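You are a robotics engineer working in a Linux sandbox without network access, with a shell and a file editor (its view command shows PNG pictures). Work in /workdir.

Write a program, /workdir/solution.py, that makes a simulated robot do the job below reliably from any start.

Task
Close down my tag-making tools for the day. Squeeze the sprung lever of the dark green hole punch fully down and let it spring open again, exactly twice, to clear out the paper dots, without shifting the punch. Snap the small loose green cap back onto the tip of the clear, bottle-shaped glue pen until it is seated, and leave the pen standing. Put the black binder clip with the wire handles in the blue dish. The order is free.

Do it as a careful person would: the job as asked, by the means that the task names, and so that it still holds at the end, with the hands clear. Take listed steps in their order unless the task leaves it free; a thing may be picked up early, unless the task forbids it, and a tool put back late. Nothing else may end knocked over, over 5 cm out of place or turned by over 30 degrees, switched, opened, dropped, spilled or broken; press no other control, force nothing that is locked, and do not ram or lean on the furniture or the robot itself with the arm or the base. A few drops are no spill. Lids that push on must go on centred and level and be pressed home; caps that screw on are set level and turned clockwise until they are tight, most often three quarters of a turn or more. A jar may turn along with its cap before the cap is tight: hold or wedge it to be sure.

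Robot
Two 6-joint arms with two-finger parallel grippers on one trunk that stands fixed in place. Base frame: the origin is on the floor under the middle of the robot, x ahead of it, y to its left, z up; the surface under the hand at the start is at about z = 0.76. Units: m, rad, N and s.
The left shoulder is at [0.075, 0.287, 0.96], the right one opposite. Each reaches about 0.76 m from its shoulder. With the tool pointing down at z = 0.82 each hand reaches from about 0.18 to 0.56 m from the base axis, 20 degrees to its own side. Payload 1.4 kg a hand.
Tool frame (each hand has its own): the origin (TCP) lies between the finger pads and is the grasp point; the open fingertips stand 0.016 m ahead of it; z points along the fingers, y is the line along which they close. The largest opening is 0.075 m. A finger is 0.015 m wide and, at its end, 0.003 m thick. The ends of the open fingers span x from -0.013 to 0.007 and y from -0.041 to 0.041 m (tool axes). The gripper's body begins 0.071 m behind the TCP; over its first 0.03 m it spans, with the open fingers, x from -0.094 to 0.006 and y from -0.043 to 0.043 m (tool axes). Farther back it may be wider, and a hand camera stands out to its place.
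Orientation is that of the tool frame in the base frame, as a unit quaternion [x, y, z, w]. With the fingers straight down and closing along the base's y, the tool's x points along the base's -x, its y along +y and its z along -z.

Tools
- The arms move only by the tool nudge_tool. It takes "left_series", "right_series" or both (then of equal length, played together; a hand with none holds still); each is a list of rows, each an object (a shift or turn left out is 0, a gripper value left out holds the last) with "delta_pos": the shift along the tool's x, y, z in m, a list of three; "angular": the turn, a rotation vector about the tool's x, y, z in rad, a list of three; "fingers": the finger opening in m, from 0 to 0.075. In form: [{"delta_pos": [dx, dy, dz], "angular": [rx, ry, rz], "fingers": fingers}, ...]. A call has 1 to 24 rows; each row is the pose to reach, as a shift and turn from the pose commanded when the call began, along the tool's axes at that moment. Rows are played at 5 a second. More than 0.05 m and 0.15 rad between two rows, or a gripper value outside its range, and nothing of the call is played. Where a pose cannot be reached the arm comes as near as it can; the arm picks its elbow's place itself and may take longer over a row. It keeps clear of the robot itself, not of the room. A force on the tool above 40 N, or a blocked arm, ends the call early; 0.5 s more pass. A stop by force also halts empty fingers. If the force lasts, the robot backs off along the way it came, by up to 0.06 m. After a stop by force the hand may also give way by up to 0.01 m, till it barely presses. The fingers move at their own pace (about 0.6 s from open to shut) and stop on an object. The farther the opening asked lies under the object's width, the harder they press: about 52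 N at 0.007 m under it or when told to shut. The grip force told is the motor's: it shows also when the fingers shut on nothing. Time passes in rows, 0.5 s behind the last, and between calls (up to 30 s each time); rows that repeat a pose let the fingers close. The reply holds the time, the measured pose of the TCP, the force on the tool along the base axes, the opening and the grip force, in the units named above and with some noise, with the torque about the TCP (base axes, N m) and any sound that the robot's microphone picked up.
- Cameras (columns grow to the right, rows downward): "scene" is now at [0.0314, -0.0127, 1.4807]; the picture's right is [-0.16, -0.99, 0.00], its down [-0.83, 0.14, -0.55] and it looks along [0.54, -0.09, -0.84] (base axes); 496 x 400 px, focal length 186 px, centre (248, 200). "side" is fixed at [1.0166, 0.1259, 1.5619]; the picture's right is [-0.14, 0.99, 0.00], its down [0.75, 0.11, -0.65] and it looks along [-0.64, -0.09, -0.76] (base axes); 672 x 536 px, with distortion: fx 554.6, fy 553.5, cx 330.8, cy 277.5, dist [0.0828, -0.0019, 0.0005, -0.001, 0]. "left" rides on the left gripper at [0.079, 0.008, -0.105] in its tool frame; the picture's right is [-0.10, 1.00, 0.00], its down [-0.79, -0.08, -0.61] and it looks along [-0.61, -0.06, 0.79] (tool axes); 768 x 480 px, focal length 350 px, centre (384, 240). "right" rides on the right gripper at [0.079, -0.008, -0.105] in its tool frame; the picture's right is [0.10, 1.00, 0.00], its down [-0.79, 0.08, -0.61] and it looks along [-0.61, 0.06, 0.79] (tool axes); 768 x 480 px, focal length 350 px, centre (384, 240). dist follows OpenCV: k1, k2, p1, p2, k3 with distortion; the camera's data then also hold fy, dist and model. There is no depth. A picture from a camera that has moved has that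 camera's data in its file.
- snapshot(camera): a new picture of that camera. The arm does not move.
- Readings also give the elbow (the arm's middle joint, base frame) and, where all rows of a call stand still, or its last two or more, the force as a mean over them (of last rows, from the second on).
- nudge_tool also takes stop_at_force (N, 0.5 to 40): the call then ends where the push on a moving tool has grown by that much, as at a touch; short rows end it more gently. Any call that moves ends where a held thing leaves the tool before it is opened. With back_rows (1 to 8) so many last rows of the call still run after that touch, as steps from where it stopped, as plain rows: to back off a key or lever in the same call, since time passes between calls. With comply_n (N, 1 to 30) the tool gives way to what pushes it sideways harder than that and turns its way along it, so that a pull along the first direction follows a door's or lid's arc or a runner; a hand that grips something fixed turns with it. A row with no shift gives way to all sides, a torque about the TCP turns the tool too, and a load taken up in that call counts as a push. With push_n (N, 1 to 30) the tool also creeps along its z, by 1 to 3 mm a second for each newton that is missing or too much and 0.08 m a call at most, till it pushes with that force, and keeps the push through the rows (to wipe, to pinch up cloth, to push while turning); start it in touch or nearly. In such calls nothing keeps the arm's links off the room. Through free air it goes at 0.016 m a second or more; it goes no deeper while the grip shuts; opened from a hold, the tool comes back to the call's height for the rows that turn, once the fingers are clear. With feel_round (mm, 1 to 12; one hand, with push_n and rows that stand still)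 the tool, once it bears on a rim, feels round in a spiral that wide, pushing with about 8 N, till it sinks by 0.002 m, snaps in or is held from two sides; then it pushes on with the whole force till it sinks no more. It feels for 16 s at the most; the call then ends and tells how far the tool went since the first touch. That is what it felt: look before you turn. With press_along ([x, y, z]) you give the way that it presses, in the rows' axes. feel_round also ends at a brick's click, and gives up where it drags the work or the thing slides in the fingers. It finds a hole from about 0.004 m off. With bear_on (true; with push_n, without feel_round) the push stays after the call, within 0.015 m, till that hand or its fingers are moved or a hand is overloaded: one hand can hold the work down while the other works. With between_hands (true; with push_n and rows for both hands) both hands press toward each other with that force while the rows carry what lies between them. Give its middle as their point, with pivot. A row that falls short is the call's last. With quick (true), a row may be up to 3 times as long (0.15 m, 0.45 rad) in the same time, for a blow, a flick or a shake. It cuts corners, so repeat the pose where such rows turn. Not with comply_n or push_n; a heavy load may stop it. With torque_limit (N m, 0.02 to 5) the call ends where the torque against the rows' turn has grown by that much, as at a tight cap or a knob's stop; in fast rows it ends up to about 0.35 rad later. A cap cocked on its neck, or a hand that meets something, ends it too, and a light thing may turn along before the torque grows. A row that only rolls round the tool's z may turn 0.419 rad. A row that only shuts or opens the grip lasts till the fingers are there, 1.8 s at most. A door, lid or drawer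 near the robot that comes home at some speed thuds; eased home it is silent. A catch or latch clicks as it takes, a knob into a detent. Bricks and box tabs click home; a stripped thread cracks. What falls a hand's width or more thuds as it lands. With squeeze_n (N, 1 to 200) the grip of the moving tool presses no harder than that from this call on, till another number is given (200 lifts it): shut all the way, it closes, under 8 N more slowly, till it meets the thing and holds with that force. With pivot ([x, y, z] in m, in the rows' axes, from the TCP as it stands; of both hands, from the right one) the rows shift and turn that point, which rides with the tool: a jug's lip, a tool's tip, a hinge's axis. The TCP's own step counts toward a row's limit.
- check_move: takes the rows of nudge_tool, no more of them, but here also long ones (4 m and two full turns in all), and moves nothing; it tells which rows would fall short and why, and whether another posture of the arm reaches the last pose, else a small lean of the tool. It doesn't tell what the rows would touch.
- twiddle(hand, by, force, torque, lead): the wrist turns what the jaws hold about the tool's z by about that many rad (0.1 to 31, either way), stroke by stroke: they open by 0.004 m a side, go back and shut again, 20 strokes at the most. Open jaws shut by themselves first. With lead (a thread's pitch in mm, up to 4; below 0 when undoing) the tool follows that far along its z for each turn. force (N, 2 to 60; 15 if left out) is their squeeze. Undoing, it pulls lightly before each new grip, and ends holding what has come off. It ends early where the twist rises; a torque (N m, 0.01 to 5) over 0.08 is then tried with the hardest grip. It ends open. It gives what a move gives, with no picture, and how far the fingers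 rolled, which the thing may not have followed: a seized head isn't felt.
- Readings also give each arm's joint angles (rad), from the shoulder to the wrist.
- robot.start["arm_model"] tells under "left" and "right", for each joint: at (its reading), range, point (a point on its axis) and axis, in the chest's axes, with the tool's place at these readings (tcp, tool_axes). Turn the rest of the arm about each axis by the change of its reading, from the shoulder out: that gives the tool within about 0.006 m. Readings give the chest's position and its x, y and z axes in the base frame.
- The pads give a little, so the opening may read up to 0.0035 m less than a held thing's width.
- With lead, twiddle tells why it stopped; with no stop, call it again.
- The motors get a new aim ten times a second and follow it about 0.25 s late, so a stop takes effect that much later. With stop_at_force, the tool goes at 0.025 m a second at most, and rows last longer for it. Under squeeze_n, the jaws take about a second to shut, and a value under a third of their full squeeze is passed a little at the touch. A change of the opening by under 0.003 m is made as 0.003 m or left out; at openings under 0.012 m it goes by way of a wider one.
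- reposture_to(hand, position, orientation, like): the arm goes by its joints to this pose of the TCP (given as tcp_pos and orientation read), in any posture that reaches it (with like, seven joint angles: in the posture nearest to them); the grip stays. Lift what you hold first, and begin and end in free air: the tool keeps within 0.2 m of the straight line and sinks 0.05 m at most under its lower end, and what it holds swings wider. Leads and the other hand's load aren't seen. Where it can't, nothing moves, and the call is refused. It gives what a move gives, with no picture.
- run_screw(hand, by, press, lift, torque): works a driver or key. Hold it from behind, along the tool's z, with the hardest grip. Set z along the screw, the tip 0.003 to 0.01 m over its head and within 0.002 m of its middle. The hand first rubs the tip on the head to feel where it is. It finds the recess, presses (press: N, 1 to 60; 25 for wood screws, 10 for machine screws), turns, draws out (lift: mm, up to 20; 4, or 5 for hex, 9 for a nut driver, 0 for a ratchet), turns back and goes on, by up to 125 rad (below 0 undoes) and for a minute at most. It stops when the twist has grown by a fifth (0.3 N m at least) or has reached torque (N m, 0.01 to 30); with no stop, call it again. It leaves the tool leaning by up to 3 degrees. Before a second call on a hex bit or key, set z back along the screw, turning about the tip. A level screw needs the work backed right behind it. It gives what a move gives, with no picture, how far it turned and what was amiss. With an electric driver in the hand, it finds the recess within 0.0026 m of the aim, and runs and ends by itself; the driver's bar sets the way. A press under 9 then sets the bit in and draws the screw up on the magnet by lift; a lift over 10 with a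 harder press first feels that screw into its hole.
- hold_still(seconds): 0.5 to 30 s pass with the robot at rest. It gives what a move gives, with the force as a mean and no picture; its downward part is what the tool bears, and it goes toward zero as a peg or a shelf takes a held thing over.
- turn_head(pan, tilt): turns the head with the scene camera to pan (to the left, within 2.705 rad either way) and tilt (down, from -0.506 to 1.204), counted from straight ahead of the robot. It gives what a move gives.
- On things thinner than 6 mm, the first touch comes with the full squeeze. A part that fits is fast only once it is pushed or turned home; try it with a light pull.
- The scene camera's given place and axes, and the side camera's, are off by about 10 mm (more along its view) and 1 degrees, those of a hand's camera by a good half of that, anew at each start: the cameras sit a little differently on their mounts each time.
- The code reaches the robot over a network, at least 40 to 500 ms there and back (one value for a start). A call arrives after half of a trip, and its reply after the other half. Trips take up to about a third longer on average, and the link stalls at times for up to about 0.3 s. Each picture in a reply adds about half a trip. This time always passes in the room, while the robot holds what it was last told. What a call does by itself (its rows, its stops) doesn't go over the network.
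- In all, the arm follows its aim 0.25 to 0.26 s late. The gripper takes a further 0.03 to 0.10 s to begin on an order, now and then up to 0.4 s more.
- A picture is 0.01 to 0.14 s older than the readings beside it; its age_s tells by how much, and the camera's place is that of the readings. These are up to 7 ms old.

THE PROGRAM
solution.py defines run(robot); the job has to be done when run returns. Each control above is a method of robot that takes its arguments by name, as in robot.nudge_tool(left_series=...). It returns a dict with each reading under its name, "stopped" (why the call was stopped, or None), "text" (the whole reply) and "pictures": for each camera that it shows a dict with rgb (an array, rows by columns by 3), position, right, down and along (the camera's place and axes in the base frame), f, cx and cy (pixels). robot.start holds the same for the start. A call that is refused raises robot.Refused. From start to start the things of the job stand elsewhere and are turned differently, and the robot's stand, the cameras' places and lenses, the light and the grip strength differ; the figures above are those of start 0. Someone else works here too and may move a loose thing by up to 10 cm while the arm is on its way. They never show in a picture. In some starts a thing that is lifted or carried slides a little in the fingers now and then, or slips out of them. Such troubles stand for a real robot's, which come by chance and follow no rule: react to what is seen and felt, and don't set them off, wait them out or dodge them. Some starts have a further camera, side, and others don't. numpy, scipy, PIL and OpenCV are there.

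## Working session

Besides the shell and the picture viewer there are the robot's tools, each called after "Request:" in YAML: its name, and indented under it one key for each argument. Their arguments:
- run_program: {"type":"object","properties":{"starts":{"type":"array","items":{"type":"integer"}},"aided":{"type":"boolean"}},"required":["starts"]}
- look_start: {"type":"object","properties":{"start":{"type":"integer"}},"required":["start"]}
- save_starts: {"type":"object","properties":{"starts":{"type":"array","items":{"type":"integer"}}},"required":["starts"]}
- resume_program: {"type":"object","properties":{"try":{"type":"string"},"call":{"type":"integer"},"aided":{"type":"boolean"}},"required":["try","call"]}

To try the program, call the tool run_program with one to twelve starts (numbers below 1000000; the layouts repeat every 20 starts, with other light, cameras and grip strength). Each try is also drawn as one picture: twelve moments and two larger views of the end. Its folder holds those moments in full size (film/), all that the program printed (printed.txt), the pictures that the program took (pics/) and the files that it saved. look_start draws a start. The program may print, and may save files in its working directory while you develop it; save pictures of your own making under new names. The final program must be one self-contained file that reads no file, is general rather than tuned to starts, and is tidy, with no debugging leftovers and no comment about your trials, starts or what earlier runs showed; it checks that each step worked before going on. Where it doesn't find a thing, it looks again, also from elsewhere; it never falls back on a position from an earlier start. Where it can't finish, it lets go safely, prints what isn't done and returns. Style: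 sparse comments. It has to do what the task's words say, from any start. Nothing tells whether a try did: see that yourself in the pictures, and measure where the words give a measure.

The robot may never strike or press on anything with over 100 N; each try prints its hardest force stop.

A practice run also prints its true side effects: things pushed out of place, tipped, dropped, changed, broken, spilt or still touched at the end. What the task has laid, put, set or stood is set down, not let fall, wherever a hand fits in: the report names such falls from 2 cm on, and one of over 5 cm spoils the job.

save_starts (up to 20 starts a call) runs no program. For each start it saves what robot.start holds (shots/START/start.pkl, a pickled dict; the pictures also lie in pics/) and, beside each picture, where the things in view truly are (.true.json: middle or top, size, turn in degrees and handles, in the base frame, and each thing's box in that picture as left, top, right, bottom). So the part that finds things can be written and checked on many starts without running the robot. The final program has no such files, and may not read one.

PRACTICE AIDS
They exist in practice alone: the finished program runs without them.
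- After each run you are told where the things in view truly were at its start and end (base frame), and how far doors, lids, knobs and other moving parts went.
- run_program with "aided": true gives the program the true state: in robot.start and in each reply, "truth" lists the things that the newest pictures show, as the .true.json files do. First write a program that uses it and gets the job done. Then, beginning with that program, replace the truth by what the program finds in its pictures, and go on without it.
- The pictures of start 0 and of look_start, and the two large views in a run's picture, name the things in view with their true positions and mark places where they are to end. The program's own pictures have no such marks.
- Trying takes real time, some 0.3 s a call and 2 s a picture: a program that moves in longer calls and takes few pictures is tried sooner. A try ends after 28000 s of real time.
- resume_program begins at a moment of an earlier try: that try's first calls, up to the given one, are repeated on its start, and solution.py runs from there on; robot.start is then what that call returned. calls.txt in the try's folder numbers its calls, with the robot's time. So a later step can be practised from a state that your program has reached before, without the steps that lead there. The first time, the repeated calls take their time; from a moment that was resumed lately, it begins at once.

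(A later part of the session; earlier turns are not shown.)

```bash
cd /workdir && cat src/d_arm.py
```

```text
# ---------------------------------------------------------------- motion

GAINS = np.array([80.0, 77.0, 80.0, 19.5, 10.0, 10.0])
LAG = np.array([0.003, 0.013, 0.006, 0.006, 0.005, 0.005])
OPEN = 0.075
HIGH = TABLE + 0.155
TIP = np.array([0.003, 0, 0.0158])
TOE = np.array([0.0073, 0, 0.0158])  # the corner of the fingertips that is lowest when they lean


class Arm:
    """Moves one arm by true poses."""

    def __init__(self, rig, hand):
        self.rig, self.hand = rig, hand
        self.body = rig.survey.bodies[hand]
        self.chain = self.body.chain
        self.foot = self.chain.points[0]
        self.side = np.sign(self.foot[1])
        self.aim, self.unsure = self.q(), False
        self.held, self.cargo = 0.0, np.zeros((0, 3))

    def read(self, name):
        return self.rig.state[f"{self.hand}_{name}"]

    def q(self):
        return np.array(self.read("joint angles"))[self.chain.used]

    def pose(self, point=(0, 0, 0)):
        return self.body.tool(self.q(), point)[:2]

    def heading(self, p):
        return np.arctan2(p[1] - self.foot[1], p[0] - self.foot[0])

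    def distance(self, p):
        return norm(p[:2] - self.foot[:2])

    def joints(self, p, R, margin=0.02):
        seed = np.r_[self.heading(p), 0.6, 1.3, 0.8, 1.57, 0] * [self.chain.axes[0, 2], 1, 1, 1, 1, 1]
        return self.body.joints(p, R, seed, margin)

    def reaches(self, p, R):
        lens, lean = p + R @ self.body.lens, R[:, 2] @ flat(self.heading(p))
        if self.distance(p) < 0.2 + 0.1 * lean or (lens[0] < 0.195 and abs(lens[1]) < 0.22 and lens[2] < 0.97):
            return False
        return self.joints(p, R, 0.06)[1] < 5e-4

    def parts(self, q, width):
        """The convex parts of the hand and the forearm, in the room."""
        p, R, _ = self.body.tool(q)
        points = self.chain.frames(q)[2]
        cube = block(40, -40, 40, -40, 40)
        forearm = [np.vstack([points[i] + cube, points[i + 1] + cube]) for i in (2, 3, 4)]
        return [p + part @ R.T for part in gripper(width)] + forearm

    def series(self, aims, fingers=None):
        """Joint aims as rows for the robot, counted from the present aim."""
        p0, R0 = self.chain.pose(self.aim)
        grip = {} if fingers is None else {"fingers": float(fingers)}
        return {self.hand + "_series": [{"delta_pos": (R0.T @ (p - p0)).tolist(), "angular": turn_of(R0.T @ R).tolist(), **grip}
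                                        for p, R in map(self.chain.pose, aims)]}

    def allowed(self, q, force):
        """Whether the robot would let the arm come down to q and press there with this force."""
        top = ([q] + self.ascent(q))[-1]
        aims = [*np.linspace(self.aim, top, 7)[1:], q, self.bearing(q, force, TIP)]
        text = self.rig.call("check_move", **self.series(aims))["text"]
        return str(len(aims)) not in text.partition("fall short: row")[2].partition("(")[0]

    def play(self, aims, fingers=None, **options):
        """Plays a list of joint aims, and tells whether they were stopped."""
        for first in range(0, len(aims), 24):
            lead, part = self.aim - self.q(), aims[first:first + 24]
            reply = self.rig.call("nudge_tool", **self.series(part, fingers), **options)
            stopped = reply["stopped"] or "out of reach" in reply["text"]
            self.aim = part[-1]
            if stopped:
                self.rig.call("hold_still", seconds=1.0)
                self.aim, self.unsure = self.q() + lead * (not reply["stopped"]), True
            if self.read("width") < 0.4 * self.held:
                self.held, self.cargo = 0.0, np.zeros((0, 3))
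                raise Again("it slipped out of the fingers")
            if stopped:
                return True
        return False

    def glide(self, goals, pace=0.04, fingers=None):
        """Goes through joint aims, in rows no longer than the pace."""
        aims, low, high = [self.aim], self.chain.limits[:, 0] + 0.01, self.chain.limits[:, 1] - 0.01
        for goal in goals:
            start, goal = aims[-1], np.clip(goal, low, high)
            count = int(np.abs(goal - start).max() / 0.1) + 1
            while True:
                steps = np.linspace(start, goal, count + 1)
                poses = [self.chain.pose(q) for q in steps]
                gaps = [pose_gap(*a, *b) for a, b in zip(poses, poses[1:])]
                if all(norm(gap[:3]) < pace and norm(gap[3:]) < 0.12 for gap in gaps):
                    break
                count += 1
            aims += list(steps[1:])
        return self.play(aims[1:] + aims[-1:], fingers)

    def line(self, p, R, q):
        """Joint angles along the straight line from the pose at q."""
        p0, R0, _ = self.body.tool(q)
        swing = turn_of(R @ R0.T)
        count = int(np.ceil(max(norm(p - p0) / 0.03, norm(swing) / 0.1, 1)))
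        path = []
        for t in np.arange(1, count + 1) / count:
            q = self.body.joints(p0 + t * (p - p0), turn(t * swing) @ R0, q, 0.02)[0]
            path.append(q)
        return path

    def follow(self, path, **options):
        aims = [q + LAG * np.clip((q - before) / 0.006, -1, 1) for before, q in zip([self.q()] + path, path)]
        return self.glide(aims, **options)

    def move(self, p, R, **options):
        return self.follow(self.line(p, R, self.q()), **options)

    def ascent(self, q):
        """Joint angles straight up from q, till the whole hand is above the things on the table."""
        p, R, _ = self.body.tool(q)
        lowest = p[2] + (np.vstack(gripper(OPEN)) @ R[2]).min()
        return self.line(p + UP * (HIGH - lowest), R, q) if lowest < HIGH - 0.003 else []

    def rise(self, **options):
        """Goes straight up; after a stop, the aim is taken anew from where the arm hangs freely."""
        for _ in range(3):
            path = self.ascent(self.q())
            if path:
                self.follow(path, **options)
            if not self.unsure:
                return
            self.rig.call("hold_still", seconds=1.0)
            self.aim, self.unsure = self.q(), False

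    def travel(self, p, R, fingers=OPEN):
        """Goes up, over and down to a pose."""
        self.rise()
        goal = self.joints(p, R)[0]
        path = self.ascent(goal)[::-1] + [goal]
        if self.follow(path[:1], fingers=None if self.held else fingers) or (path[1:] and self.follow(path[1:])):
            raise Again(f"the {self.hand} arm was stopped on its way")

    def park(self):
        p = np.array([0.25, 0.48 * self.side, 0.99])
        if norm(self.pose()[0] - p) > 0.03:
            self.travel(p, attitude(self.heading(p), 0.1))

    def fingers(self, width):
        self.play([self.aim] * 4, width)

    def grip(self):
        """Shuts the fingers softly, then firmly, and gives their opening."""
        for squeeze in (15, 200):
            self.play([self.aim] * 4, 0.0, squeeze_n=squeeze)
        return self.read("width")

    def release(self, width):
        self.held, self.cargo = 0.0, np.zeros((0, 3))
        self.fingers(width)

    def correction(self, gap, J):
        """The small turn of the joints that makes up a gap in the pose, best of all in its position."""
        weight = 1 / np.repeat([0.0003, 0.02], 3)
        A = J * weight[:, None]
        return np.linalg.solve(A.T @ A + np.diag(1e6 / np.array([10, 10, 2, 10, 10, 5]) ** 2), A.T @ (gap * weight))

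    def creep(self, p, R, point):
        """One small step of a point of the tool towards p, against the joints' friction."""
        q = self.q()
        now, R0, J = self.body.tool(q, point)
        step = self.correction(pose_gap(p, R, now, R0), J)
        lead = self.aim - q + 0.7 * step
        if abs(step[1]) > 0.002:
            lead[1] += np.sign(step[1]) * max(0.008 - np.sign(step[1]) * (self.aim - q)[1], 0)
        most = 0.02 + LAG + np.abs(step)
        self.glide([q + np.clip(lead, -most, most)])

    def settle(self, p, R, point=(0, 0, 0), aside=0.0008, up=0.001, tries=12):
        """Brings a point of the tool to p, and tells whether it got there."""
        for n in range(tries + 1):
            gap, ease = pose_gap(p, R, *self.pose(point)), 1 + 0.6 * n / tries
            if norm(gap[:2]) < aside * ease and abs(gap[2]) < up * ease and norm(gap[3:]) < 0.03 + 0.003 * n:
                note("  settle", n, (gap * 1000).round(1))  #D
                return True
            if n < tries:
                self.creep(p, R, point)
        note("  UNSETTLED", (gap * 1000).round(1))  #D
        return False

    def bearing(self, q, force, point):
        """The aim at which the arm, standing at q, presses a point of the tool down with this force."""
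        return q - force * self.body.tool(q, point)[2][2] / GAINS

    def push(self, point):
        """The force with which the joints press a point of the tool down."""
        q = self.q()
        lever = self.body.tool(q, point)[2][2]
        return -(GAINS * (self.aim - q)) @ lever / (lever @ lever)


class Rig:
    """The robot, its two arms and all that its cameras have seen."""

    def __init__(self, robot):
        self.robot, self.state = robot, robot.start
        self.survey = Survey(robot.start)
        self.arms = {hand: Arm(self, hand) for hand in HANDS}
        self.snapped = False

    def call(self, name, **arguments):
        try:
            reply = getattr(self.robot, name)(**arguments)
        except self.robot.Refused as refusal:
            raise Trouble(f"a move was refused ({refusal})") from None
        if "left_tcp_pos" in reply:
            self.state = reply
        self.snapped |= any(line.startswith("heard") and "snap" in line for line in reply["text"].splitlines())
        return reply

    def other(self, arm):
        return self.arms[HANDS[arm.hand == "left"]]

    def look(self, arm):
        picture = self.call("snapshot", camera=arm.hand)["pictures"][arm.hand]
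        view = self.survey.add(picture, arm.hand, arm.q())
        other = self.other(arm)
        view.width, view.beside = arm.read("width"), other.parts(other.q(), other.read("width"))
        view.call = len(_LOG) - 1  #D
        self.mask(view)
        return view

    def mask(self, view):
        p, R = self.survey.bodies[view.hand].holder(view)
        view.hide([p + part @ R.T for part in gripper(view.width)[:3]] + view.beside)
```

```bash
cd /workdir && sed -n 318,405p src/e_job.py
```

```text
            seen, plain = pen_axis([view], pen)
            note("  axis", round(plain, 2), (seen - pen) * 1000)  #D
            if plain < 0.28 or norm(seen - pen) > 0.004:
                return rim, None
            p, held = arm.body.holder(view)
            side = R[:, 1]
            off = (spot(seen) - p - held @ rim) @ side
            axis += side * ((arm.pose(rim)[0] - axis) @ side + off)
            note("  off", round(off * 1000, 1))  #D
            if abs(off) < 0.001:
                break
        return rim, axis

    def lower_cap(self, arm, rim, R, axis):
        """Lowers the cap over the nozzle; False if its rim stays on the nozzle's tip."""
        arm.settle(axis + (NOZZLE + 0.004) * UP, R, rim, 0.0007, 0.002)
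        stuck = 0
        for _ in range(25):
            off = arm.pose(rim)[0] - axis
            note("  lower", (off * 1000).round(1), ((arm.aim - arm.q()) * 1000).round(1))  #D
            if off[2] < COLLAR + 0.004:
                return True
            stuck = stuck + 1 if (arm.aim - arm.q())[1] > 0.03 else 0
            if stuck > 2:
                break
            waiting = off[2] > NOZZLE + 0.002 and norm(off[:2]) > 0.0013
            arm.creep(axis + (off[2] - 0.003 * (not waiting)) * UP, R, rim)
        return off[2] < NOZZLE - 0.005

    def press_cap(self, arm, rim, axis):
        """Presses straight down till the cap snaps."""
        q0, lead, trim = arm.q(), 0.5 * (arm.aim - arm.q()), np.zeros(6)
        J = arm.body.tool(q0, rim)[2]
        q0 = q0 + arm.correction(np.r_[axis + COLLAR * UP - arm.pose(rim)[0], 0, 0, 0], J)

        def lean_on(force):
            arm.glide([arm.bearing(q0, force, rim) + lead + trim])
            off = arm.pose(rim)[0] - axis
            note("  press", round(force, 1), (off * 1000).round(1), arm.read("force"), round(arm.push(rim), 1), ((arm.q() - q0) * 1000).round(1))  #D
            trim[:] += 0.6 * arm.correction(np.r_[-off[:2], 0, 0, 0, 0], J)
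            return norm(off[:2]) < 0.007 and off[2] > COLLAR - 0.004 - 0.0003 * force

        force, steady = 0.0, True
        while steady and not self.rig.snapped and force < 19:
            force += 1.5
            steady = lean_on(force)
        if self.rig.snapped:
            lean_on(force + 2)
        arm.glide(np.linspace(arm.aim, arm.q(), 6)[1:])
        note("  press eased", ((arm.pose(rim)[0] - axis) * 1000).round(1), arm.read("force"))  #D

    def seat_cap(self, arm, rim, axes):
        """One try at bringing the held cap onto the pen."""
        pen = self.places[PEN]
        put = self.stance(arm, self.twists(arm, spot(pen, COLLAR), lean_of(axes.T), rim), 0.035, PEN, force=18)
        if put is None:
            raise Again("this hand cannot bring the cap to the pen")
        R = put[2]
        arm.travel(spot(pen, 0.145) - R @ rim, R)
        arm.move(spot(pen, 0.122) - R @ rim, R, pace=0.012)
        rim, axis = self.aim_cap(arm, rim, axes, R)
        if axis is None:
            return self.seek(PEN)
        for out in (0, -0.0025, 0.0025, -0.005, 0.005):
            shifted = axis + out * np.cross(R[:, 1], UP)
            lowered = self.lower_cap(arm, rim, R, shifted)
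            if lowered:
                self.press_cap(arm, rim, shifted)
            if self.rig.snapped:
                return None
            note("NOSNAP" if lowered else "BLOCKED", out)  #D
            arm.move(shifted + (NOZZLE + 0.008) * UP - R @ rim, R, pace=0.008)
            if lowered:
                break
        return self.seek(PEN)

    def cap_pen(self):
        self.place_of(PEN)
        shape = self.shape_of(CAP)
        if shape is LYING_CAP:
            return self.stand_cap()
        arm, rim, axes = self.pick_cap(shape)
        for _ in range(3):
            self.seat_cap(arm, rim, axes)
            if self.rig.snapped:
                self.places[CAP_ON_PEN] = self.last[CAP.name] = self.places[PEN]
                self.carried = None
                arm.release(0.04)
```

```bash
cd /workdir && cat src/a_geom.py src/c_things.py
```

```text
"""Punch twice, cap the glue pen and put the binder clip in the dish.

The arms are soft and their readings are off, so the hand cameras first calibrate them on the
grain of the table top. Things are then found by fitting their outlines in several pictures.
"""
from functools import lru_cache
from itertools import product

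import cv2
import numpy as np
from scipy import ndimage
from scipy.optimize import minimize
from scipy.spatial.transform import Rotation

HANDS = ("left", "right")
TABLE = 0.76
UP = np.array([0.0, 0.0, 1.0])
CIRCLE = np.array([(np.cos(a), np.sin(a), 0) for a in np.arange(20) * np.pi / 10])
ELBOW = 0.55  # with a straighter elbow the force that is reckoned from the motors runs wild


class Trouble(Exception):
    """A step could not be done."""


class Again(Trouble):
    """A thing is not where it was taken to be, and the step has to begin anew."""


# ---------------------------------------------------------------- geometry

def norm(v):
    return float(np.linalg.norm(v))


def turn(v):
    return Rotation.from_rotvec(v).as_matrix()


def turn_of(R):
    return Rotation.from_matrix(R).as_rotvec()


def wrap(a):
    return (a + np.pi) % (2 * np.pi) - np.pi


def flat(angle):
    return np.array([np.cos(angle), np.sin(angle), 0.0])


def spot(xy, height=0.0):
    return np.array([xy[0], xy[1], TABLE + height])


def attitude(heading, lean, roll=0.0):
    """Fingers down, leaning towards the heading, then rolled about themselves."""
    return turn(UP * heading) @ turn([0, -lean, 0]) @ np.diag([-1.0, 1, -1]) @ turn(UP * roll)


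def ramp(x, low, high):
    return np.clip((x - low) / (high - low), 0, 1)


def lathe(*profile):
    """Points on a turned shape, from (height, radius) pairs in mm."""
    return np.vstack([r * CIRCLE + z * UP for z, r in profile]) / 1000


def prism(half, *outline):
    """Corners of an outline of (x, z) pairs in mm, drawn out to both sides."""
    return np.array([(x, side * half, z) for x, z in outline for side in (-1, 1)]) / 1000


def block(half, x0, x1, z0, z1):
    return prism(half, (x0, z0), (x1, z0), (x1, z1), (x0, z1))


def gripper(width):
    """The convex parts of a hand, in its tool frame: two fingers, body, wrist, camera."""
    finger = np.array([(-4, 0, 15.8), (7.8, 0, 15.8), (-4, 3, 15.8), (7.8, 3, 15.8),
                       (-90, 0, -64), (11, 0, -64), (-90, 12, -64), (11, 26, -64)]) / 1000 + [0, width / 2, 0]
    return [finger, finger * [1, -1, 1], block(50, -94, 10, -100, -64),
            block(32, -78, -10, -200, -100), block(20, 70, 104, -136, -102)]


def pose_gap(p, R, p0, R0):
    return np.r_[p - p0, turn_of(R @ R0.T)]


class Chain:
    """Kinematics of one arm."""

    def __init__(self, model, chest):
        self.used = [i for i, a in enumerate(model["axis"]) if norm(a) > 0.5]
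        self.zero = np.array(model["at"])[self.used]
        self.limits = np.array(model["range"])[self.used]
        self.limits[2, 0] = ELBOW
        self.points = np.array(model["point"])[self.used] + chest
        axes = np.array(model["axis"])[self.used]
        self.axes = axes / np.linalg.norm(axes, axis=1, keepdims=True)
        self.tcp = np.array(model["tcp"]) + chest
        self.tool = Rotation.from_matrix(np.array(model["tool_axes"]).T).as_matrix()

    def frames(self, q):
        R, t = np.eye(3), np.zeros(3)
        points, axes = np.empty((6, 3)), np.empty((6, 3))
        for i, step in enumerate(turn(self.axes * (q - self.zero)[:, None])):
            points[i], axes[i] = R @ self.points[i] + t, R @ self.axes[i]
            R = R @ step
            t = points[i] - R @ self.points[i]
        return R @ self.tcp + t, R @ self.tool, points, axes

    def pose(self, q):
        return self.frames(q)[:2]

    def jacobian(self, q, offset=(0, 0, 0)):
        """Place of a point of the tool, the tool's axes and their Jacobian."""
        p, R, points, axes = self.frames(q)
        p = p + R @ offset
        return p, R, np.vstack([np.cross(axes, p - points).T, axes.T])

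    def solve(self, p, R, q, margin=0.0):
        """Joint angles nearest to q for a pose, and by how much they miss it."""
        weight = np.r_[1, 1, 1, 0.3, 0.3, 0.3]
        for _ in range(40):
            p0, R0, J = self.jacobian(q)
            gap, J = pose_gap(p, R, p0, R0) * weight, J * weight[:, None]
            if norm(gap) < 2e-5:
                break
            step = J.T @ np.linalg.solve(J @ J.T + 2e-5 * np.eye(6), gap)
            step *= min(1.0, 0.4 / np.abs(step).max())
            q, last = np.clip(q + step, self.limits[:, 0] + margin, self.limits[:, 1] - margin), q
            if norm(q - last) < 1e-5:
                break
        return q, norm(gap)

    def load(self, q):
        """Rough torques of the arm's own weight."""
        p, _, points, axes = self.frames(q)
        torque = np.zeros(6)
        for first, at, kilos in ((2, points[2], 1.2), (3, points[3], 0.8), (5, 0.75 * points[5] + 0.25 * p, 1.1)):
            torque[:first] += np.sum(axes * np.cross(at - points, -9.81 * kilos * UP), axis=1)[:first]
        return torque


# ---------------------------------------------------------------- finding things

class Patch:
    """The part of a view round a thing, for trying outlines on."""

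    SIZE = 128

    def __init__(self, view, shape, p, R, slack=0.008):
        self.view, self.shape = view, shape
        uv = view.project(p + shape.points @ R.T)
        scale = view.K[0, 0] / max((p - view.c) @ view.R[:, 2], 0.03)
        span = np.ptp(uv, axis=0).max() + 2 * (slack + shape.rim) * scale
        self.zoom = self.SIZE / span
        self.corner = (uv.min(axis=0) + uv.max(axis=0) - span) / 2
        self.rim = int(max(3, 2 * shape.rim * scale * self.zoom))
        M = np.c_[np.eye(2), -self.corner] * self.zoom
        self.paint, self.clear = (cv2.warpAffine(image, M, (self.SIZE,) * 2).astype(np.float32).ravel() / 255
                                  for image in (view.paints[shape.paint], view.clear))
        self.paint *= self.clear
        self.sharpness = min(1.0, scale * shape.span / 40) * min(1.0, scale / 1400)

    def draw(self, p, R):
        body, around = np.zeros((2, self.SIZE, self.SIZE), np.uint8)
        for solid, value in self.shape.solids:
            uv = (self.view.project(p + solid @ R.T) - self.corner) * self.zoom
            hull = cv2.convexHull(np.round(np.clip(uv, -2000, 2000) * 16).astype(np.int32))
            cv2.fillConvexPoly(body, hull, value, cv2.LINE_AA, 4)
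            cv2.fillConvexPoly(around, hull, 1, cv2.LINE_8, 4)
        return body, cv2.dilate(around, np.ones((self.rim | 1,) * 2, np.uint8))

    def score(self, p, R):
        """How well the outline and the paint agree, and how much that counts."""
        body, around = self.draw(p, R)
        body = body.ravel().astype(np.float32) / 255
        both, seen = body @ self.paint, body @ self.clear
        share = seen / max(body.sum(), 1)
        return both / max(seen + around.ravel() @ self.paint - both, 1), ramp(share, 0.1, 0.9)


def agreement(patches, p, R):
    """The mean score in several pictures, and how many pictures' worth of the thing they show."""
    scores, shares = np.array([patch.score(p, R) for patch in patches]).reshape(-1, 2).T
    weights = shares * [patch.sharpness for patch in patches]
    return scores @ weights / max(weights.sum(), 1e-6), shares.sum()


def climb(score, start, steps, fine=0.04):
    simplex = np.vstack([np.zeros(len(steps)), np.eye(len(steps))])
    options = {"initial_simplex": simplex, "xatol": fine, "fatol": 1, "maxfev": 150}
    best = minimize(lambda v: -score(start + v * steps), simplex[0], method="Nelder-Mead", options=options)
    return start + best.x * steps


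class Shape:
    """The look of a thing on the table; its place is (x, y, yaw).

    Its bulk is a list of upright cylinders: how far along the thing, radius, height.
    """

    def __init__(self, name, paint, solids, enough, bulk, covers=(), turns=False, rim=0.004, detail=None):
        self.name, self.paint, self.enough, self.bulk = name, paint, enough, bulk
        self.turns, self.rim, self.detail = turns, rim, detail
        self.solids = [(s, 255) for s in solids] + [(s, 0) for s in covers]
        self.points = np.vstack([s for s, _ in self.solids])
        self.middle = (np.vstack(solids).min(axis=0) + np.vstack(solids).max(axis=0)) / 2
        self.span = np.ptp(self.points, axis=0).max()

    @staticmethod
    def pose(place):
        return spot(place), turn(UP * place[2])

    def alike(self, one, two):
        return abs(wrap(one[2] - two[2])) < 0.25 and norm(one[:2] - two[:2]) < 0.005 + 0.03 * self.span

    def patches(self, views, place):
        p, R = self.pose(place)
        return [Patch(view, self, p, R) for view in views if view.sees(p + self.points @ R.T).mean() > 0.3]

    def judge(self, views, place):
        return agreement(self.patches(views, place), *self.pose(place))

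    def fit(self, views, place, step=0.003, fine=0.04):
        patches = [patch for patch in self.patches(views, place) if patch.score(*self.pose(place))[1] > 0]
        patches = sorted(patches, key=lambda patch: -patch.sharpness)[:6]
        if not patches:
            return place
        free = 3 if self.turns else 2
        steps = np.array([step, step, 2 * step / self.span])[:free]
        best = climb(lambda v: agreement(patches, *self.pose(np.r_[v, place[free:]]))[0], place[:free], steps, fine)
        return np.r_[best, place[free:]]

    def guesses(self, view):
        """Places at which blobs of the right paint and size could be the thing."""
        mask = ((view.paints[self.paint] > 127) & (view.clear > 0)).astype(np.uint8)
        mask = cv2.morphologyEx(mask, cv2.MORPH_OPEN, np.ones((5, 5) if self.paint == "pale" else (3, 3), np.uint8))
        _, _, stats, centres = cv2.connectedComponentsWithStats(mask)
        for area, centre in zip(stats[1:, cv2.CC_STAT_AREA], centres[1:]):
            p = spot(view.lift(centre, self.middle[2]))
            if area < 25 or not (0.05 < p[0] < 0.87 and abs(p[1]) < 0.6) or norm(p - view.c) > 0.7:
                continue
            full = cv2.contourArea(cv2.convexHull(view.project(p + self.points).astype(np.float32)))
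            if not 0.2 < area / full < 2:
                continue
            tried = []
            for yaw in np.arange(18 if self.turns else 1) * np.pi / 9:
                place = np.r_[(p - turn(UP * yaw) @ self.middle)[:2], yaw]
                tried.append((self.judge([view], place)[0], place))
            score, place = max(tried, key=lambda t: t[0])
            if score > 0.5 * self.enough:
                yield self.fit([view], place, 0.004, 0.25)

    def find(self, views, shown=1.5):
        """The best score that the thing gets in these views, and its place; None if that is too low."""
        places = [place for view in views for place in self.guesses(view)]
        places.sort(key=lambda place: -np.prod(np.minimum(self.judge(views, place), (1, 3))))
        fits = []
        while places and len(fits) < 5:
            fits.append(self.fit(views, places.pop(0)))
            places = [v for v in places if norm(v[:2] - fits[-1][:2]) > 0.5 * self.span + 0.004]
        if self.turns:
            fits += [self.fit(views, v + np.r_[2 * self.middle[0] * flat(v[2])[:2], np.pi]) for v in fits]
        best = (self.enough, None)
        for place in fits:
            score, seen = self.judge(views, place)
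            ring = spot(place) + CIRCLE * (self.span / 2 + 0.02)
            score -= 0.25 * (1 - ramp(np.mean(sorted(view.bareness(ring) for view in views)[-2:]), 0.2, 0.8))
            if self.detail:
                score -= 0.3 * ramp(-self.detail(views, place) / max(seen, 1), -1, 0)
            if seen >= shown and score > best[0]:
                best = (score, place)
        return best


def edge_strength(view, points, along):
    """How plainly edges that run this way show at these points, from -1 to 1."""
    uv = view.project(points)
    way = view.project(points + 0.0005 * along) - uv
    way /= np.linalg.norm(way, axis=-1, keepdims=True) + 1e-9
    image = np.log(cv2.GaussianBlur(view.rgb.astype(np.float32), (0, 0), 0.8) + 6)

    def sample(source, at):
        return cv2.remap(source, at.astype(np.float32), None, cv2.INTER_LINEAR)

    def change(d):
        step = sample(image, uv + d) - sample(image, uv - d)
        mean = step.mean(axis=-1)
        return mean ** 2 + np.sum((step - mean[..., None]) ** 2, axis=-1)

    across, on = change(way[..., ::-1] * [1, -1]), change(way)
    return (across - on) / (across + on + 0.05 ** 2) * (sample(cv2.erode(view.clear, np.ones((5, 5), np.uint8)), uv) > 250)


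def pen_axis(views, place):
    """The pen's place by the edges of its foot, collar and nozzle, and how plainly they show."""
    sides = [(z, r, a, 1) for a in (-1.53, 1.53) for z, r in np.r_[np.linspace((1, 11), (16, 11.3), 8),
             np.linspace((94, 10.8), (99, 10.8), 6), np.linspace((101, 3.2), (112, 1.1), 10)]]
    arcs = [(z, r, a, 0) for z, r in ((0, 11), (93.3, 10.8)) for a in np.linspace(-1.2, 1.2, 12)]
    arcs += [(99.3, 10.8, np.pi + side * a, 0) for side in (-1, 1) for a in np.linspace(0.45, 1.3, 6)]
    z, r, a, upright = np.array(sides + arcs).T[..., None]
    offsets = np.stack(np.meshgrid(*[np.arange(-20, 21) * 0.00025] * 2, [0.0]), axis=-1).reshape(-1, 1, 3)
    total, count = np.zeros(len(offsets)), 1
    for view in views:
        angle = a + np.arctan2(view.c[1] - place[1], view.c[0] - place[0])
        outward = np.hstack([np.cos(angle), np.sin(angle), 0 * angle])
        points = spot(place) + (r * outward + z * UP) / 1000
        total += edge_strength(view, points + offsets, np.where(upright, UP, np.cross(UP, outward))).sum(axis=1)
        count += view.sees(points, 3).sum()
    total = ndimage.gaussian_filter(total.reshape(41, 41), 1.5, mode="nearest")
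    return place + offsets[np.argmax(total), 0], total.max() / count


def wire_strength(views, place):
    """How plainly the clip's wire handles show on the side that this place has them."""
    p, R = Shape.pose(place)
    points = np.array([[(x, side * (y + 0.07 * (x - 0.018)), 0.008) for x in np.arange(0.018, 0.037, 0.001)]
                       for side in (-1, 1) for y in np.arange(0.003, 0.008, 0.0005)])
    return sum(edge_strength(v, p + points @ R.T, R[:, 0]).mean(axis=1).reshape(2, -1).max(axis=1).sum() for v in views)


COLLAR, NOZZLE = 0.1, 0.1135
CAP_SOLIDS = [lathe((0, 6.6), (6, 6.6), (10, 6), (13, 5.2), (15.3, 4.3)), lathe((15, 1.9), (18, 1.5))]
CAP = Shape("cap", "green", CAP_SOLIDS, 0.6, [(0, 0.008, 0.02)])
LYING_CAP = Shape("cap", "green", [(s - 0.0045 * UP) @ turn([0, -np.pi / 2, 0]) + 0.0064 * UP for s in CAP_SOLIDS],
                  0.6, [(0.004, 0.012, 0.014)], turns=True)
CAP_ON_PEN = Shape("cap", "green", [s + COLLAR * UP for s in CAP_SOLIDS], 0.6, [])
PEN = Shape("glue pen", "pale", [lathe((20, 11.5), (35, 14.5), (55, 16), (75, 15), (90, 12.3), (99.5, 10.8))],
            0.4, [(0, 0.022, 0.09), (0, 0.016, 0.104), (0, 0.012, 0.122)], rim=0.008)
PUNCH = Shape("hole punch", "green",
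              [block(24.5, -48.5, 48.5, 3, 13), block(17, -38, -10, 13, 41),
               prism(14, (-40, 34), (-40, 37), (13, 51), (13, 48))],
              0.6, [(-0.028, 0.033, 0.043), (0, 0.028, 0.053), (0.033, 0.03, 0.065)],
              covers=[prism(17.5, (12.5, 50), (12.5, 51.5), (55.5, 63.5), (55.5, 62))], turns=True, rim=0.008)
CLIP = Shape("binder clip", "black", [prism(15.7, (-10, 0), (-2, 0), (10.5, 5.5), (7, 13.5), (-9, 16))],
             0.5, [(0, 0.02, 0.018), (0.028, 0.014, 0.012)], turns=True, detail=wire_strength)
DISH = Shape("blue dish", "blue", [lathe((12, 41), (22, 49), (33, 55))], 0.6, [(0, 0.056, 0.034)], rim=0.01)
SHAPES = (CAP, LYING_CAP, CAP_ON_PEN, PEN, PUNCH, CLIP, DISH)
```

```bash
cd /workdir && cat src/b_calib.py; cat dev/rec.py dev/drop.py sumry.py
```

```text
# ---------------------------------------------------------------- cameras and calibration

FINGERTIP = np.array([0.0069, 0.0015, 0.0149])
GIVE = np.array([0, 0.00075, 0.0015, 0.005, 0.005, 0])
GRID = np.array([[0, 0.001, 0.1], [0.001, 0, -0.5], [0, 0, 1]])
GRID_SIZE = (1050, 750)


def colours(rgb, hint=None):
    """Redness, blueness and brightness on a log scale, counted from the table's, and the table's own."""
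    f = np.log(rgb.astype(np.float32) + 6)
    c = np.dstack([f[..., 0] - f[..., 1], f[..., 2] - f[..., 1], f[..., 1]])
    s = cv2.resize(c, None, fx=0.125, fy=0.125, interpolation=cv2.INTER_AREA).reshape(-1, 3)
    s = s[s[:, 2] > np.percentile(s[:, 2], 45)]
    if hint is None:
        counts, edges, _ = np.histogram2d(s[:, 0], s[:, 1], 100, [[-0.5, 0.5]] * 2)
        counts = ndimage.gaussian_filter(counts, 1.5)
        peaks = np.argwhere((counts == ndimage.maximum_filter(counts, 7)) & (counts > 0.2 * counts.max()))
        hint = edges[peaks[np.argmax(peaks[:, 1] - peaks[:, 0])]] + 0.005
    table = np.r_[hint[:2], np.median(s[:, 2])]
    for _ in range(2):
        alike = s[np.abs(s[:, :2] - table[:2]).max(axis=1) < 0.035]
        if len(alike) > 60:
            table = np.median(alike, axis=0)
    return c - table.astype(np.float32), table


class View:
    """One picture and the place that it was taken from."""

    def __init__(self, picture, hand=None, hint=None):
        self.hand = hand
        self.rgb = np.ascontiguousarray(picture["rgb"])
        self.c = np.array(picture["position"], float)
        self.R = Rotation.from_matrix(np.c_[picture["right"], picture["down"], picture["along"]]).as_matrix()
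        self.K = np.array([[picture["f"], 0, picture["cx"] - 0.5],
                           [0, picture.get("fy", picture["f"]), picture["cy"] - 0.5], [0, 0, 1]])
        colour, self.white = colours(self.rgb, hint)
        red, blue, light = cv2.split(cv2.GaussianBlur(colour, (0, 0), 1.5))
        self.bare = (np.abs(red) < 0.05) & (np.abs(blue) < 0.065) & (light > -0.5)
        pale = ramp(-red - 0.4 * blue, 0.03, 0.07) * ramp(red, -0.2, -0.15) * ramp(blue, -0.24, -0.18)
        pale *= ramp(light, -0.9, -0.6) * ramp(-blue, 0, 0.03) * ramp(-red, -0.02, 0.01)
        grey = ramp(blue, -0.16, -0.09)
        red, blue, light = cv2.split(cv2.GaussianBlur(colour, (0, 0), 0.7))
        paints = {"green": ramp(-red, 0.1, 0.22) * ramp(-blue, -0.02, 0.02),
                  "blue": ramp(-red, 0.08, 0.16) * ramp(blue, -0.03, 0.02),
                  "black": ramp(-light, 0.55, 0.9) * ramp(-np.abs(red), -0.16, -0.1) * grey, "pale": pale}
        self.paints = {name: (255 * paint).astype(np.uint8) for name, paint in paints.items()}
        self.dull = (light < -0.3) & (red > -0.12)
        self.links, self.pinned = 0, False

    def project(self, points):
        x = (np.asarray(points) - self.c) @ self.R @ self.K.T
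        return x[..., :2] / np.maximum(x[..., 2:], 1e-3)

    def sees(self, points, border=0):
        uv = self.project(points)
        return np.all((uv >= border) & (uv <= np.array(self.rgb.shape[1::-1]) - 1 - border), axis=-1)

    def bareness(self, points):
        """The share of these points that show as bare table."""
        u, v = self.project(points[self.sees(points)]).astype(int).T
        return np.sum(self.bare[v, u] & (self.clear[v, u] > 0)) / len(points)

    def rays(self, uv):
        uv = np.asarray(uv, float)
        return np.concatenate([uv, np.ones_like(uv[..., :1])], axis=-1) @ np.linalg.inv(self.K).T @ self.R.T

    def lift(self, uv, height=0.0):
        """Where pixels lie on a level plane."""
        d = self.rays(uv)
        return self.c + d * (TABLE + height - self.c[2]) / np.minimum(d[..., 2:], -1e-3)

    def hide(self, parts):
        """Marks what the robot's own parts cover."""
        mask = np.zeros(self.dull.shape, np.uint8)
        for part in parts:
            ahead = part[(part - self.c) @ self.R[:, 2] > 0.02]
            if len(ahead) > 3:
                cv2.fillConvexPoly(mask, cv2.convexHull(np.round(self.project(ahead)).astype(np.int32)), 1)
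        inner = cv2.erode(mask, np.ones((41, 41), np.uint8))
        outer = cv2.dilate(mask, np.ones((19, 19), np.uint8))
        self.clear = 255 * (1 - cv2.dilate(inner | (outer & self.dull), np.ones((3, 3), np.uint8)))

    def flatten(self):
        """The table's grain as seen from straight above."""
        c = self.c
        self.H = self.K @ self.R.T @ np.array([[1, 0, -c[0]], [0, 1, -c[1]], [0, 0, TABLE - c[2]]]) @ GRID
        rows, cols = np.mgrid[:self.rgb.shape[0], :self.rgb.shape[1]]
        d = self.rays(np.dstack([cols, rows])[::4, ::4])
        drop = -d[..., 2] / np.linalg.norm(d, axis=-1)
        near = (drop > 0.3) & (c[2] - TABLE < 0.55 * drop)
        near = cv2.resize(near.astype(np.uint8), self.rgb.shape[1::-1], interpolation=cv2.INTER_NEAREST)
        bare = cv2.erode(self.bare.astype(np.uint8) & near, np.ones((7, 7), np.uint8), borderValue=0)
        back = cv2.WARP_INVERSE_MAP
        mask = cv2.warpPerspective(bare, self.H, GRID_SIZE, flags=back | cv2.INTER_NEAREST)
        ahead = self.H[2, 0] * np.arange(GRID_SIZE[0]) + self.H[2, 1] * np.arange(GRID_SIZE[1])[:, None] + self.H[2, 2]
        mask[ahead < 0.02] = 0
        grey = np.log(cv2.cvtColor(self.rgb.astype(np.float32), cv2.COLOR_RGB2GRAY) + 6)
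        grey = cv2.GaussianBlur(grey, (0, 0), float(np.clip(0.14 / (c[2] - TABLE), 0.5, 1.2)))
        grey = cv2.warpPerspective(grey, self.H, GRID_SIZE, flags=back | cv2.INTER_LINEAR)
        m = mask.astype(np.float32)
        grain = (grey - cv2.blur(grey * m, (15, 15)) / (cv2.blur(m, (15, 15)) + 1e-4)) * m
        grain = cv2.GaussianBlur(grain, (0, 0), 0.7)
        grain /= np.sqrt(cv2.blur(grain * grain, (21, 21)) + 2e-6)
        self.grain = np.clip(grain * 40, -120, 120).astype(np.int8)
        self.core = cv2.erode(mask, np.ones((25, 25), np.uint8), borderValue=0)[::10, ::10] > 0

    def match(self, other, reach, half=16):
        """Pixel pairs that show the same bit of table, each with its weight."""
        cells = np.argwhere(self.core & other.core) * 10
        edge = half + reach + 1
        cells = cells[(cells.min(axis=1) >= edge) & np.all(cells < np.array(GRID_SIZE[::-1]) - edge, axis=1)]
        cells = cells[np.random.default_rng(0).permutation(len(cells))[:48]]
        found = []
        for y, x in cells:
            patch = self.grain[y - half:y + half + 1, x - half:x + half + 1].astype(np.float32)
            area = other.grain[y - edge + 1:y + edge, x - edge + 1:x + edge].astype(np.float32)
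            score = cv2.matchTemplate(area, patch, cv2.TM_CCORR) / (patch.size * 1600)
            _, best, _, (j, i) = cv2.minMaxLoc(score)
            if best < 0.3 or min(i, j) == 0 or max(i, j) == 2 * reach:
                continue
            w = score[i - 1:i + 2, j - 1:j + 2]
            mixed = (w[0, 2] + w[2, 0] - w[2, 2] - w[0, 0]) / 4
            bend = np.array([[2 * best - w[1, 2] - w[1, 0], mixed], [mixed, 2 * best - w[2, 1] - w[0, 1]]])
            if np.linalg.det(bend) < 1e-4:
                continue
            shift = np.linalg.solve(bend, [(w[1, 2] - w[1, 0]) / 2, (w[2, 1] - w[0, 1]) / 2])
            if np.abs(shift).max() < 1.5:
                weight = np.linalg.cholesky(bend * 25 / max(1 - best, 0.25)).T[:, ::-1] * 1000
                found.append((x, y, x + j - reach + shift[0], y + i - reach + shift[1], *weight.ravel()))
        if len(found) < 8:
            return None
        found = np.array(found)
        _, good = cv2.findHomography(found[:, :2], found[:, 2:4], cv2.RANSAC, 1.5)
        if good is None or good.sum() < max(8, 0.3 * len(found)):
            return None
        found = found[good[:, 0] > 0]
        return (cv2.perspectiveTransform(found[None, :, :2].copy(), self.H)[0],
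                cv2.perspectiveTransform(found[None, :, 2:4].copy(), other.H)[0], found[:, 4:].reshape(-1, 2, 2))

    def ground(self, uv):
        """Table points under pixels, and how they move with the camera."""
        d = self.rays(uv)
        arm = d * (TABLE - self.c[2]) / d[:, 2:]
        slide = np.zeros((len(uv), 2, 3))
        slide[:, 0, 0] = slide[:, 1, 1] = 1
        slide[:, :, 2] = -d[:, :2] / d[:, 2:]
        return (self.c + arm)[:, :2], np.concatenate([slide, np.cross(arm[:, None], slide)], axis=2)


def find_tips(grey, guesses):
    """The pixels of the two fingertips in a picture where only the fingers are dark."""
    tips = []
    for u, v in np.round(guesses).astype(int):
        box = grey[v - 45:v + 60, u - 50:u + 50].astype(np.float32)
        dark = np.percentile(box, 5)
        labels, _ = ndimage.label(ndimage.binary_opening(box < 0.6 * dark + 0.4 * np.percentile(box, 80)))
        sizes = np.bincount(labels[-1], minlength=2)
        rows, cols = np.nonzero(labels == 1 + np.argmax(sizes[1:]))
        if len(rows) < 300 or rows.min() < 6:
            return None
        top = rows.min()
        mid = int(cols[rows <= top + 2].mean())
        if not 12 <= mid < box.shape[1] - 12:
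            return None
        tip = box[top - 4:top + 6, mid - 10:mid + 11]
        light = np.median(tip[:2])
        cover = np.clip((light - tip) / (light - np.percentile(tip[-3:], 15)), -0.1, 1)
        cover[~ndimage.binary_dilation(cover > 0.4, iterations=2)] = 0
        area = np.cumsum(cover.sum(axis=1))
        if not 25 < area[-1] < 85:
            return None
        depth = np.interp(20, np.maximum.accumulate(area), np.arange(10) + 0.5)
        share = np.clip(depth + 0.5 - np.arange(10), 0, 1)[:, None] * cover
        tips.append((u - 60 + mid + share.sum(axis=0) @ np.arange(21) / share.sum(), v - 49 + top + depth - 3))
    return np.array(tips)


class Body:
    """What is known of one arm's errors: joint zeros, the camera's mount, the shift and tilt of its foot."""

    SPREAD = np.r_[0.02, 0.006, 0.008, [0.035] * 3, [0.005] * 3, [0.006] * 3, [0.004] * 3, [0.015] * 2]

    def __init__(self, start, hand):
        self.chain = Chain(start["arm_model"][hand], np.array(start["chest position"]))
        view = View(start["pictures"][hand])
        R = Rotation.from_quat(start[hand + "_orientation"]).as_matrix()
        self.lens, self.facing, self.K = R.T @ (view.c - start[hand + "_tcp_pos"]), R.T @ view.R, view.K
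        self.errors = np.zeros(17)
        self.tips = None

    def bend(self, q):
        return self.errors[:6] + GIVE * self.chain.load(q)

    def tool(self, q, offset=(0, 0, 0)):
        p, R, J = self.chain.jacobian(q + self.bend(q), offset)
        foot, tilt = self.chain.points[0], turn(np.r_[self.errors[15:], 0])
        return foot + self.errors[12:15] + tilt @ (p - foot), tilt @ R, np.vstack([tilt @ J[:3], tilt @ J[3:]])

    def joints(self, p, R, q, margin=0.0):
        """The readings at which the tool truly has this pose, and by how much they miss it."""
        foot, tilt = self.chain.points[0], turn(np.r_[self.errors[15:], 0])
        true, miss = self.chain.solve(foot + tilt.T @ (p - foot - self.errors[12:15]), tilt.T @ R, q, margin)
        q = true - self.bend(true)
        limits = self.chain.limits
        return q, max(miss, np.max(limits[:, 0] + margin - q), np.max(q - limits[:, 1] + margin))

    def mount(self):
        return self.lens + self.errors[6:9], turn(self.errors[9:12]) @ self.facing

    def holder(self, view):
        """The tool's pose when this view was taken."""
        lens, facing = self.mount()
        R = view.R @ facing.T
        return view.c - R @ lens, R

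    def camera(self, q):
        lens, facing = self.mount()
        c, R, J = self.tool(q, lens)
        slopes = np.zeros((6, 17))
        slopes[:, :6], slopes[:3, 6:9], slopes[3:, 9:12], slopes[:3, 12:15] = J, R, R, np.eye(3)
        slopes[:3, 15:], slopes[3:5, 15:] = np.cross(np.eye(3)[:2], c - self.chain.points[0]).T, np.eye(2)
        return c, R @ facing, slopes

    def tip_pixels(self, width, errors=None):
        e = self.errors if errors is None else errors
        points = np.array([(FINGERTIP + [0, width / 2, 0]) * [1, side, 1] for side in (-1, 1)])
        x = (points - self.lens - e[6:9]) @ turn(e[9:12]) @ self.facing @ self.K.T
        return x[:, :2] / x[:, 2:]


class Survey:
    """Ties all hand pictures together by the table's grain, and so learns the arms' errors."""

    def __init__(self, start):
        self.bodies = {hand: Body(start, hand) for hand in HANDS}
        self.views, self.pairs = [], []

    def add(self, picture, hand, q):
        whites = [v.white for v in self.views if v.hand == hand and v.links]
        body, view = self.bodies[hand], View(picture, hand, np.median(whites, axis=0) if whites else None)
        R = view.R @ body.facing.T
        view.q = body.chain.solve(view.c - R @ body.lens, R, q, -1)[0]
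        view.c, view.R, _ = body.camera(view.q)
        settled = sum(v.hand == hand and v.links > 0 for v in self.views) >= 4
        self.views.append(view)
        if not settled and self.link(view, 50):
            self.adjust(6)
        if self.link(view, 22):
            self.adjust(3)
        return view

    def link(self, view, reach, count=4):
        view.flatten()
        others = [v for v in self.views if v is not view and (v.core & view.core).sum() > 40]
        others.sort(key=lambda v: -(v.core & view.core).sum() * (1.5 if v.hand != view.hand else 1))
        pairs = []
        for other in others[:count + 2]:
            found = view.match(other, reach) if len(pairs) < count else None
            if found:
                pairs.append((view, other, *found))
        if pairs:
            self.pairs = [p for p in self.pairs if p[0] is not view] + pairs
            for v in self.views:
                v.links = sum(v is p[0] or v is p[1] for p in self.pairs)
        return bool(pairs)

    def polish(self):
        """Matches everything anew, now that the pictures lie flat, and pins them as the map."""
        for view in self.views:
            view.flatten()
        for view in self.views:
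            self.link(view, 22)
        self.adjust(5)
        for view in self.views:
            view.pinned = view.links > 1

    def measure_tips(self, hand, width):
        body = self.bodies[hand]
        greys = [cv2.cvtColor(v.rgb, cv2.COLOR_RGB2GRAY) for v in self.views if v.hand == hand]
        for share in (50, 75, 100):
            tips = find_tips(np.percentile(greys, share, axis=0), body.tip_pixels(width, 0 * body.errors))
            if tips is not None:
                body.tips = (tips, width)
                return

    def adjust(self, rounds):
        slot = {id(v): 34 + 6 * i + np.arange(6) for i, v in enumerate(self.views)}
        own = {hand: 17 * i + np.arange(17) for i, hand in enumerate(HANDS)}
        size = 34 + 6 * len(self.views)

        def add(columns, J, gap):
            A[np.ix_(columns, columns)] += J.T @ J
            b[columns] -= J.T @ gap

        for n in range(rounds):
            A, b = np.zeros((size, size)), np.zeros(size)
            for hand, body in self.bodies.items():
                add(own[hand], np.diag(1 / body.SPREAD), body.errors / body.SPREAD)
                if body.tips:
                    seen, width = body.tips
                    now = body.tip_pixels(width)
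                    J = np.array([body.tip_pixels(width, body.errors + 1e-5 * e) - now for e in np.eye(17)]) / 1e-5
                    add(own[hand], J.reshape(17, 4).T / 0.4, (now - seen).ravel() / 0.4)
            for v in self.views:
                c, R, slopes = self.bodies[v.hand].camera(v.q)
                play = slopes[:, :6] @ slopes[:, :6].T * 0.0015 ** 2 + np.diag(np.repeat([0.0003, 0.0007], 3) ** 2)
                W = np.linalg.inv(np.linalg.cholesky(play))
                gap = W @ pose_gap(v.c, v.R, c, R)
                trust = 1 / np.sqrt(1 + gap @ gap / 30)
                add(np.r_[own[v.hand], slot[id(v)]], trust * W @ np.c_[-slopes, np.eye(6)], trust * gap)
                if v.pinned:
                    add(slot[id(v)], 1e6 * np.eye(6), np.zeros(6))
            for one, two, uv1, uv2, W in self.pairs:
                (x1, J1), (x2, J2) = one.ground(uv1), two.ground(uv2)
                J, gap = np.concatenate([J1, -J2], axis=2), x1 - x2
                J[:, :, [2, 8]] -= gap[..., None] / (one.c[2] + two.c[2] - 2 * TABLE)
                J, gap = W @ J, (W @ gap[..., None])[..., 0]
                trust = 1 / np.sqrt(1 + np.sum(gap ** 2, axis=1) / (4 if n >= rounds // 2 else 400))
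                add(np.r_[slot[id(one)], slot[id(two)]], (J * trust[:, None, None]).reshape(-1, 12),
                    (gap * trust[:, None]).ravel())
            step = np.linalg.solve(A, b)
            for hand, body in self.bodies.items():
                body.errors = body.errors + step[own[hand]]
            for v in self.views:
                d = step[slot[id(v)]]
                v.c, v.R = v.c + d[:3], turn(d[3:]) @ v.R




# ---- development wrapper
import pickle as _pk, time as _time, traceback as _tb
np.set_printoptions(precision=4, suppress=True, linewidth=200)
_LOG = []
def note(*a):
    with open('notes.txt', 'a') as f: print(f'[{len(_LOG)-1}]', *a, file=f)
def extra(r): return [x for x in r['text'].split('\n') if not x.startswith(('t:', 'left_', 'right_', 'chest', 'head', 'left joints', 'right joints', 'taken', 'stops so far'))]
class _Rec:
    def __init__(s, r): s.r = r; s.start = r.start; s.Refused = r.Refused; _LOG.append(('start', {}, r.start))
    def __getattr__(s, n):
        def f(**kw):
            r = getattr(s.r, n)(**kw); _LOG.append((n, kw, r))
            if extra(r) and 'every row' not in r['text']: note('REPLY', extra(r))
            if n == 'snapshot' and r.get('truth'):
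                note('  TRUE', {t['name'][:6]: (t.get('middle') or t.get('centre'), t.get('size'), t.get('yaw')) for t in r['truth'] if t['name'] in ('glue pen', 'cap of the glue pen', 'binder clip')})
            return r
        return f
_run = run
def run(robot):
    try: _run(_Rec(robot))
    except Exception: note(_tb.format_exc()); print('CRASH', _tb.format_exc()[-300:])
    finally: _pk.dump(_LOG, open('log.pkl', 'wb'))


_lift = Job.lift
_dropped = set()
def _drop(self, arm, shape, cargo):
    _lift(self, arm, shape, cargo)
    if shape.name in _dropped: return
    _dropped.add(shape.name)
    rng = np.random.default_rng(int(abs(self.rig.robot.start['left_force'][0]) * 1000 + arm.q()[0] * 1e3) % 9999)
    p, R = arm.pose(); h = rng.uniform(0.02, 0.1)
    arm.move(p + h * UP, R)
    note('DROP', shape.name, round(h + 0.03, 3))
    held, arm.held = arm.held, 0
    arm.fingers(0.05); arm.held = held
    arm.fingers(0.0)
Job.lift = _drop
import sys,glob,re
for d in sorted(glob.glob(f'runs/{sys.argv[1]}_start*'),key=lambda d:int(d.split('start')[1])):
    L=open(d+'/notes.txt').read().splitlines();o=[];lev=None
    for i,l in enumerate(L):
        n,t=(l.split('] ',1)+[''])[:2] if l.startswith('[') else ('',l)
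        t=re.sub(r'\s+',' ',t.strip());n=n[1:]
        if t.startswith('lever'):
            if i+1==len(L) or not('lever' in L[i+1] or 'thud' in L[i+1]): o.append('L'+'/'.join(t.split()[1:3]))
            continue
        if t.startswith(('settle','press','RIM','TRUE','lower','off')) : continue
        if t.startswith('links'):
            k=eval(t[6:].split(']')[0]+']');t=f'minlink {min(k)} '+('' if 'False' not in t else 'NOTIPS')
        elif t.startswith('find'):
            t=re.sub(r'np.float\d+\((.*?)\)',r'\1',t)
            m=re.match(r'find (.*?) (\d) \[(.*?)\] (.*)',t);t=('' if int(n)<40 else f'@{n} ')+f"{m[1].split()[-1]}:{m[3]}"+('' if int(n)<40 and m[4]!='None' else m[4])
        elif t.startswith('check'):
            m=re.match(r'check (.*?) ([\d.]+) ([\d.]+) \[(.*)\]',t);v=[float(x) for x in m[4].split()]
            if float(m[2])>(0.55 if 'pen' in m[1] else 0.65) and max(abs(v[0]),abs(v[1]))<3.5 and float(m[3])>0.4: continue
            t=f'@{n} '+t
        elif t.startswith('held'):
            m=re.match(r'held ([\d.]+) \[(.*)\] (.*)',t);v=[float(x) for x in m[2].split()]
            if float(m[1])>0.75 and max(map(abs,v))<1.3: continue
            t=f'@{n} '+t
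        elif t.startswith('axis'):
            if float(t.split()[1])>0.36: continue
        elif t.startswith('clip width'):
            if abs(float(t.split()[-1])-0.031)<0.0016: continue
        elif t.startswith('black'): t='blk'+t.split()[-1]
        elif t.startswith('plan'): t=t.split('[')[0][5:14]+(' R' if 'right' in t else '')
        elif 'snap' in t and 'REPLY' in t: t='snap@'+L[i+1].split()[2]
        elif t=="REPLY ['heard: thud']" and 'lever' in L[i+1]: t='T'
        else: t=f'@{n} '+t
        o.append(t.strip()[:220])
    print(d.split('/')[1],'|'.join(o)[:2500])
```

```bash
cd /workdir && ls runs/ | tail -12; cat dev/lever.py; cut -c1-220 runs/020_start15/notes.txt | tail -75
```

```text
017_start13
017_start15
017_start41
017_start60
018_start10
018_start50
019_start15
019_start2
019_start5
019_start8
020_start13
020_start35


_la = Job.lever_angle
def _lever(self, arm):
    a = _la(self, arm)
    if a > 0.3 or a < 0.06:
        r = self.rig.robot.r.snapshot(camera=arm.hand)
        note('  TLEV', round(np.degrees(a), 1), round(arm.push(TOE), 1), [{k: v for k, v in t.items() if k not in ('box', 'name', 'size')} for t in r['truth'] if t['name'] == 'punch lever'])
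    return a
Job.lever_angle = _lever
Job.pen_capped = lambda s: True
Job.clip_stowed = lambda s: Truecut: runs/020_start15/notes.txt: No such file or directory
```

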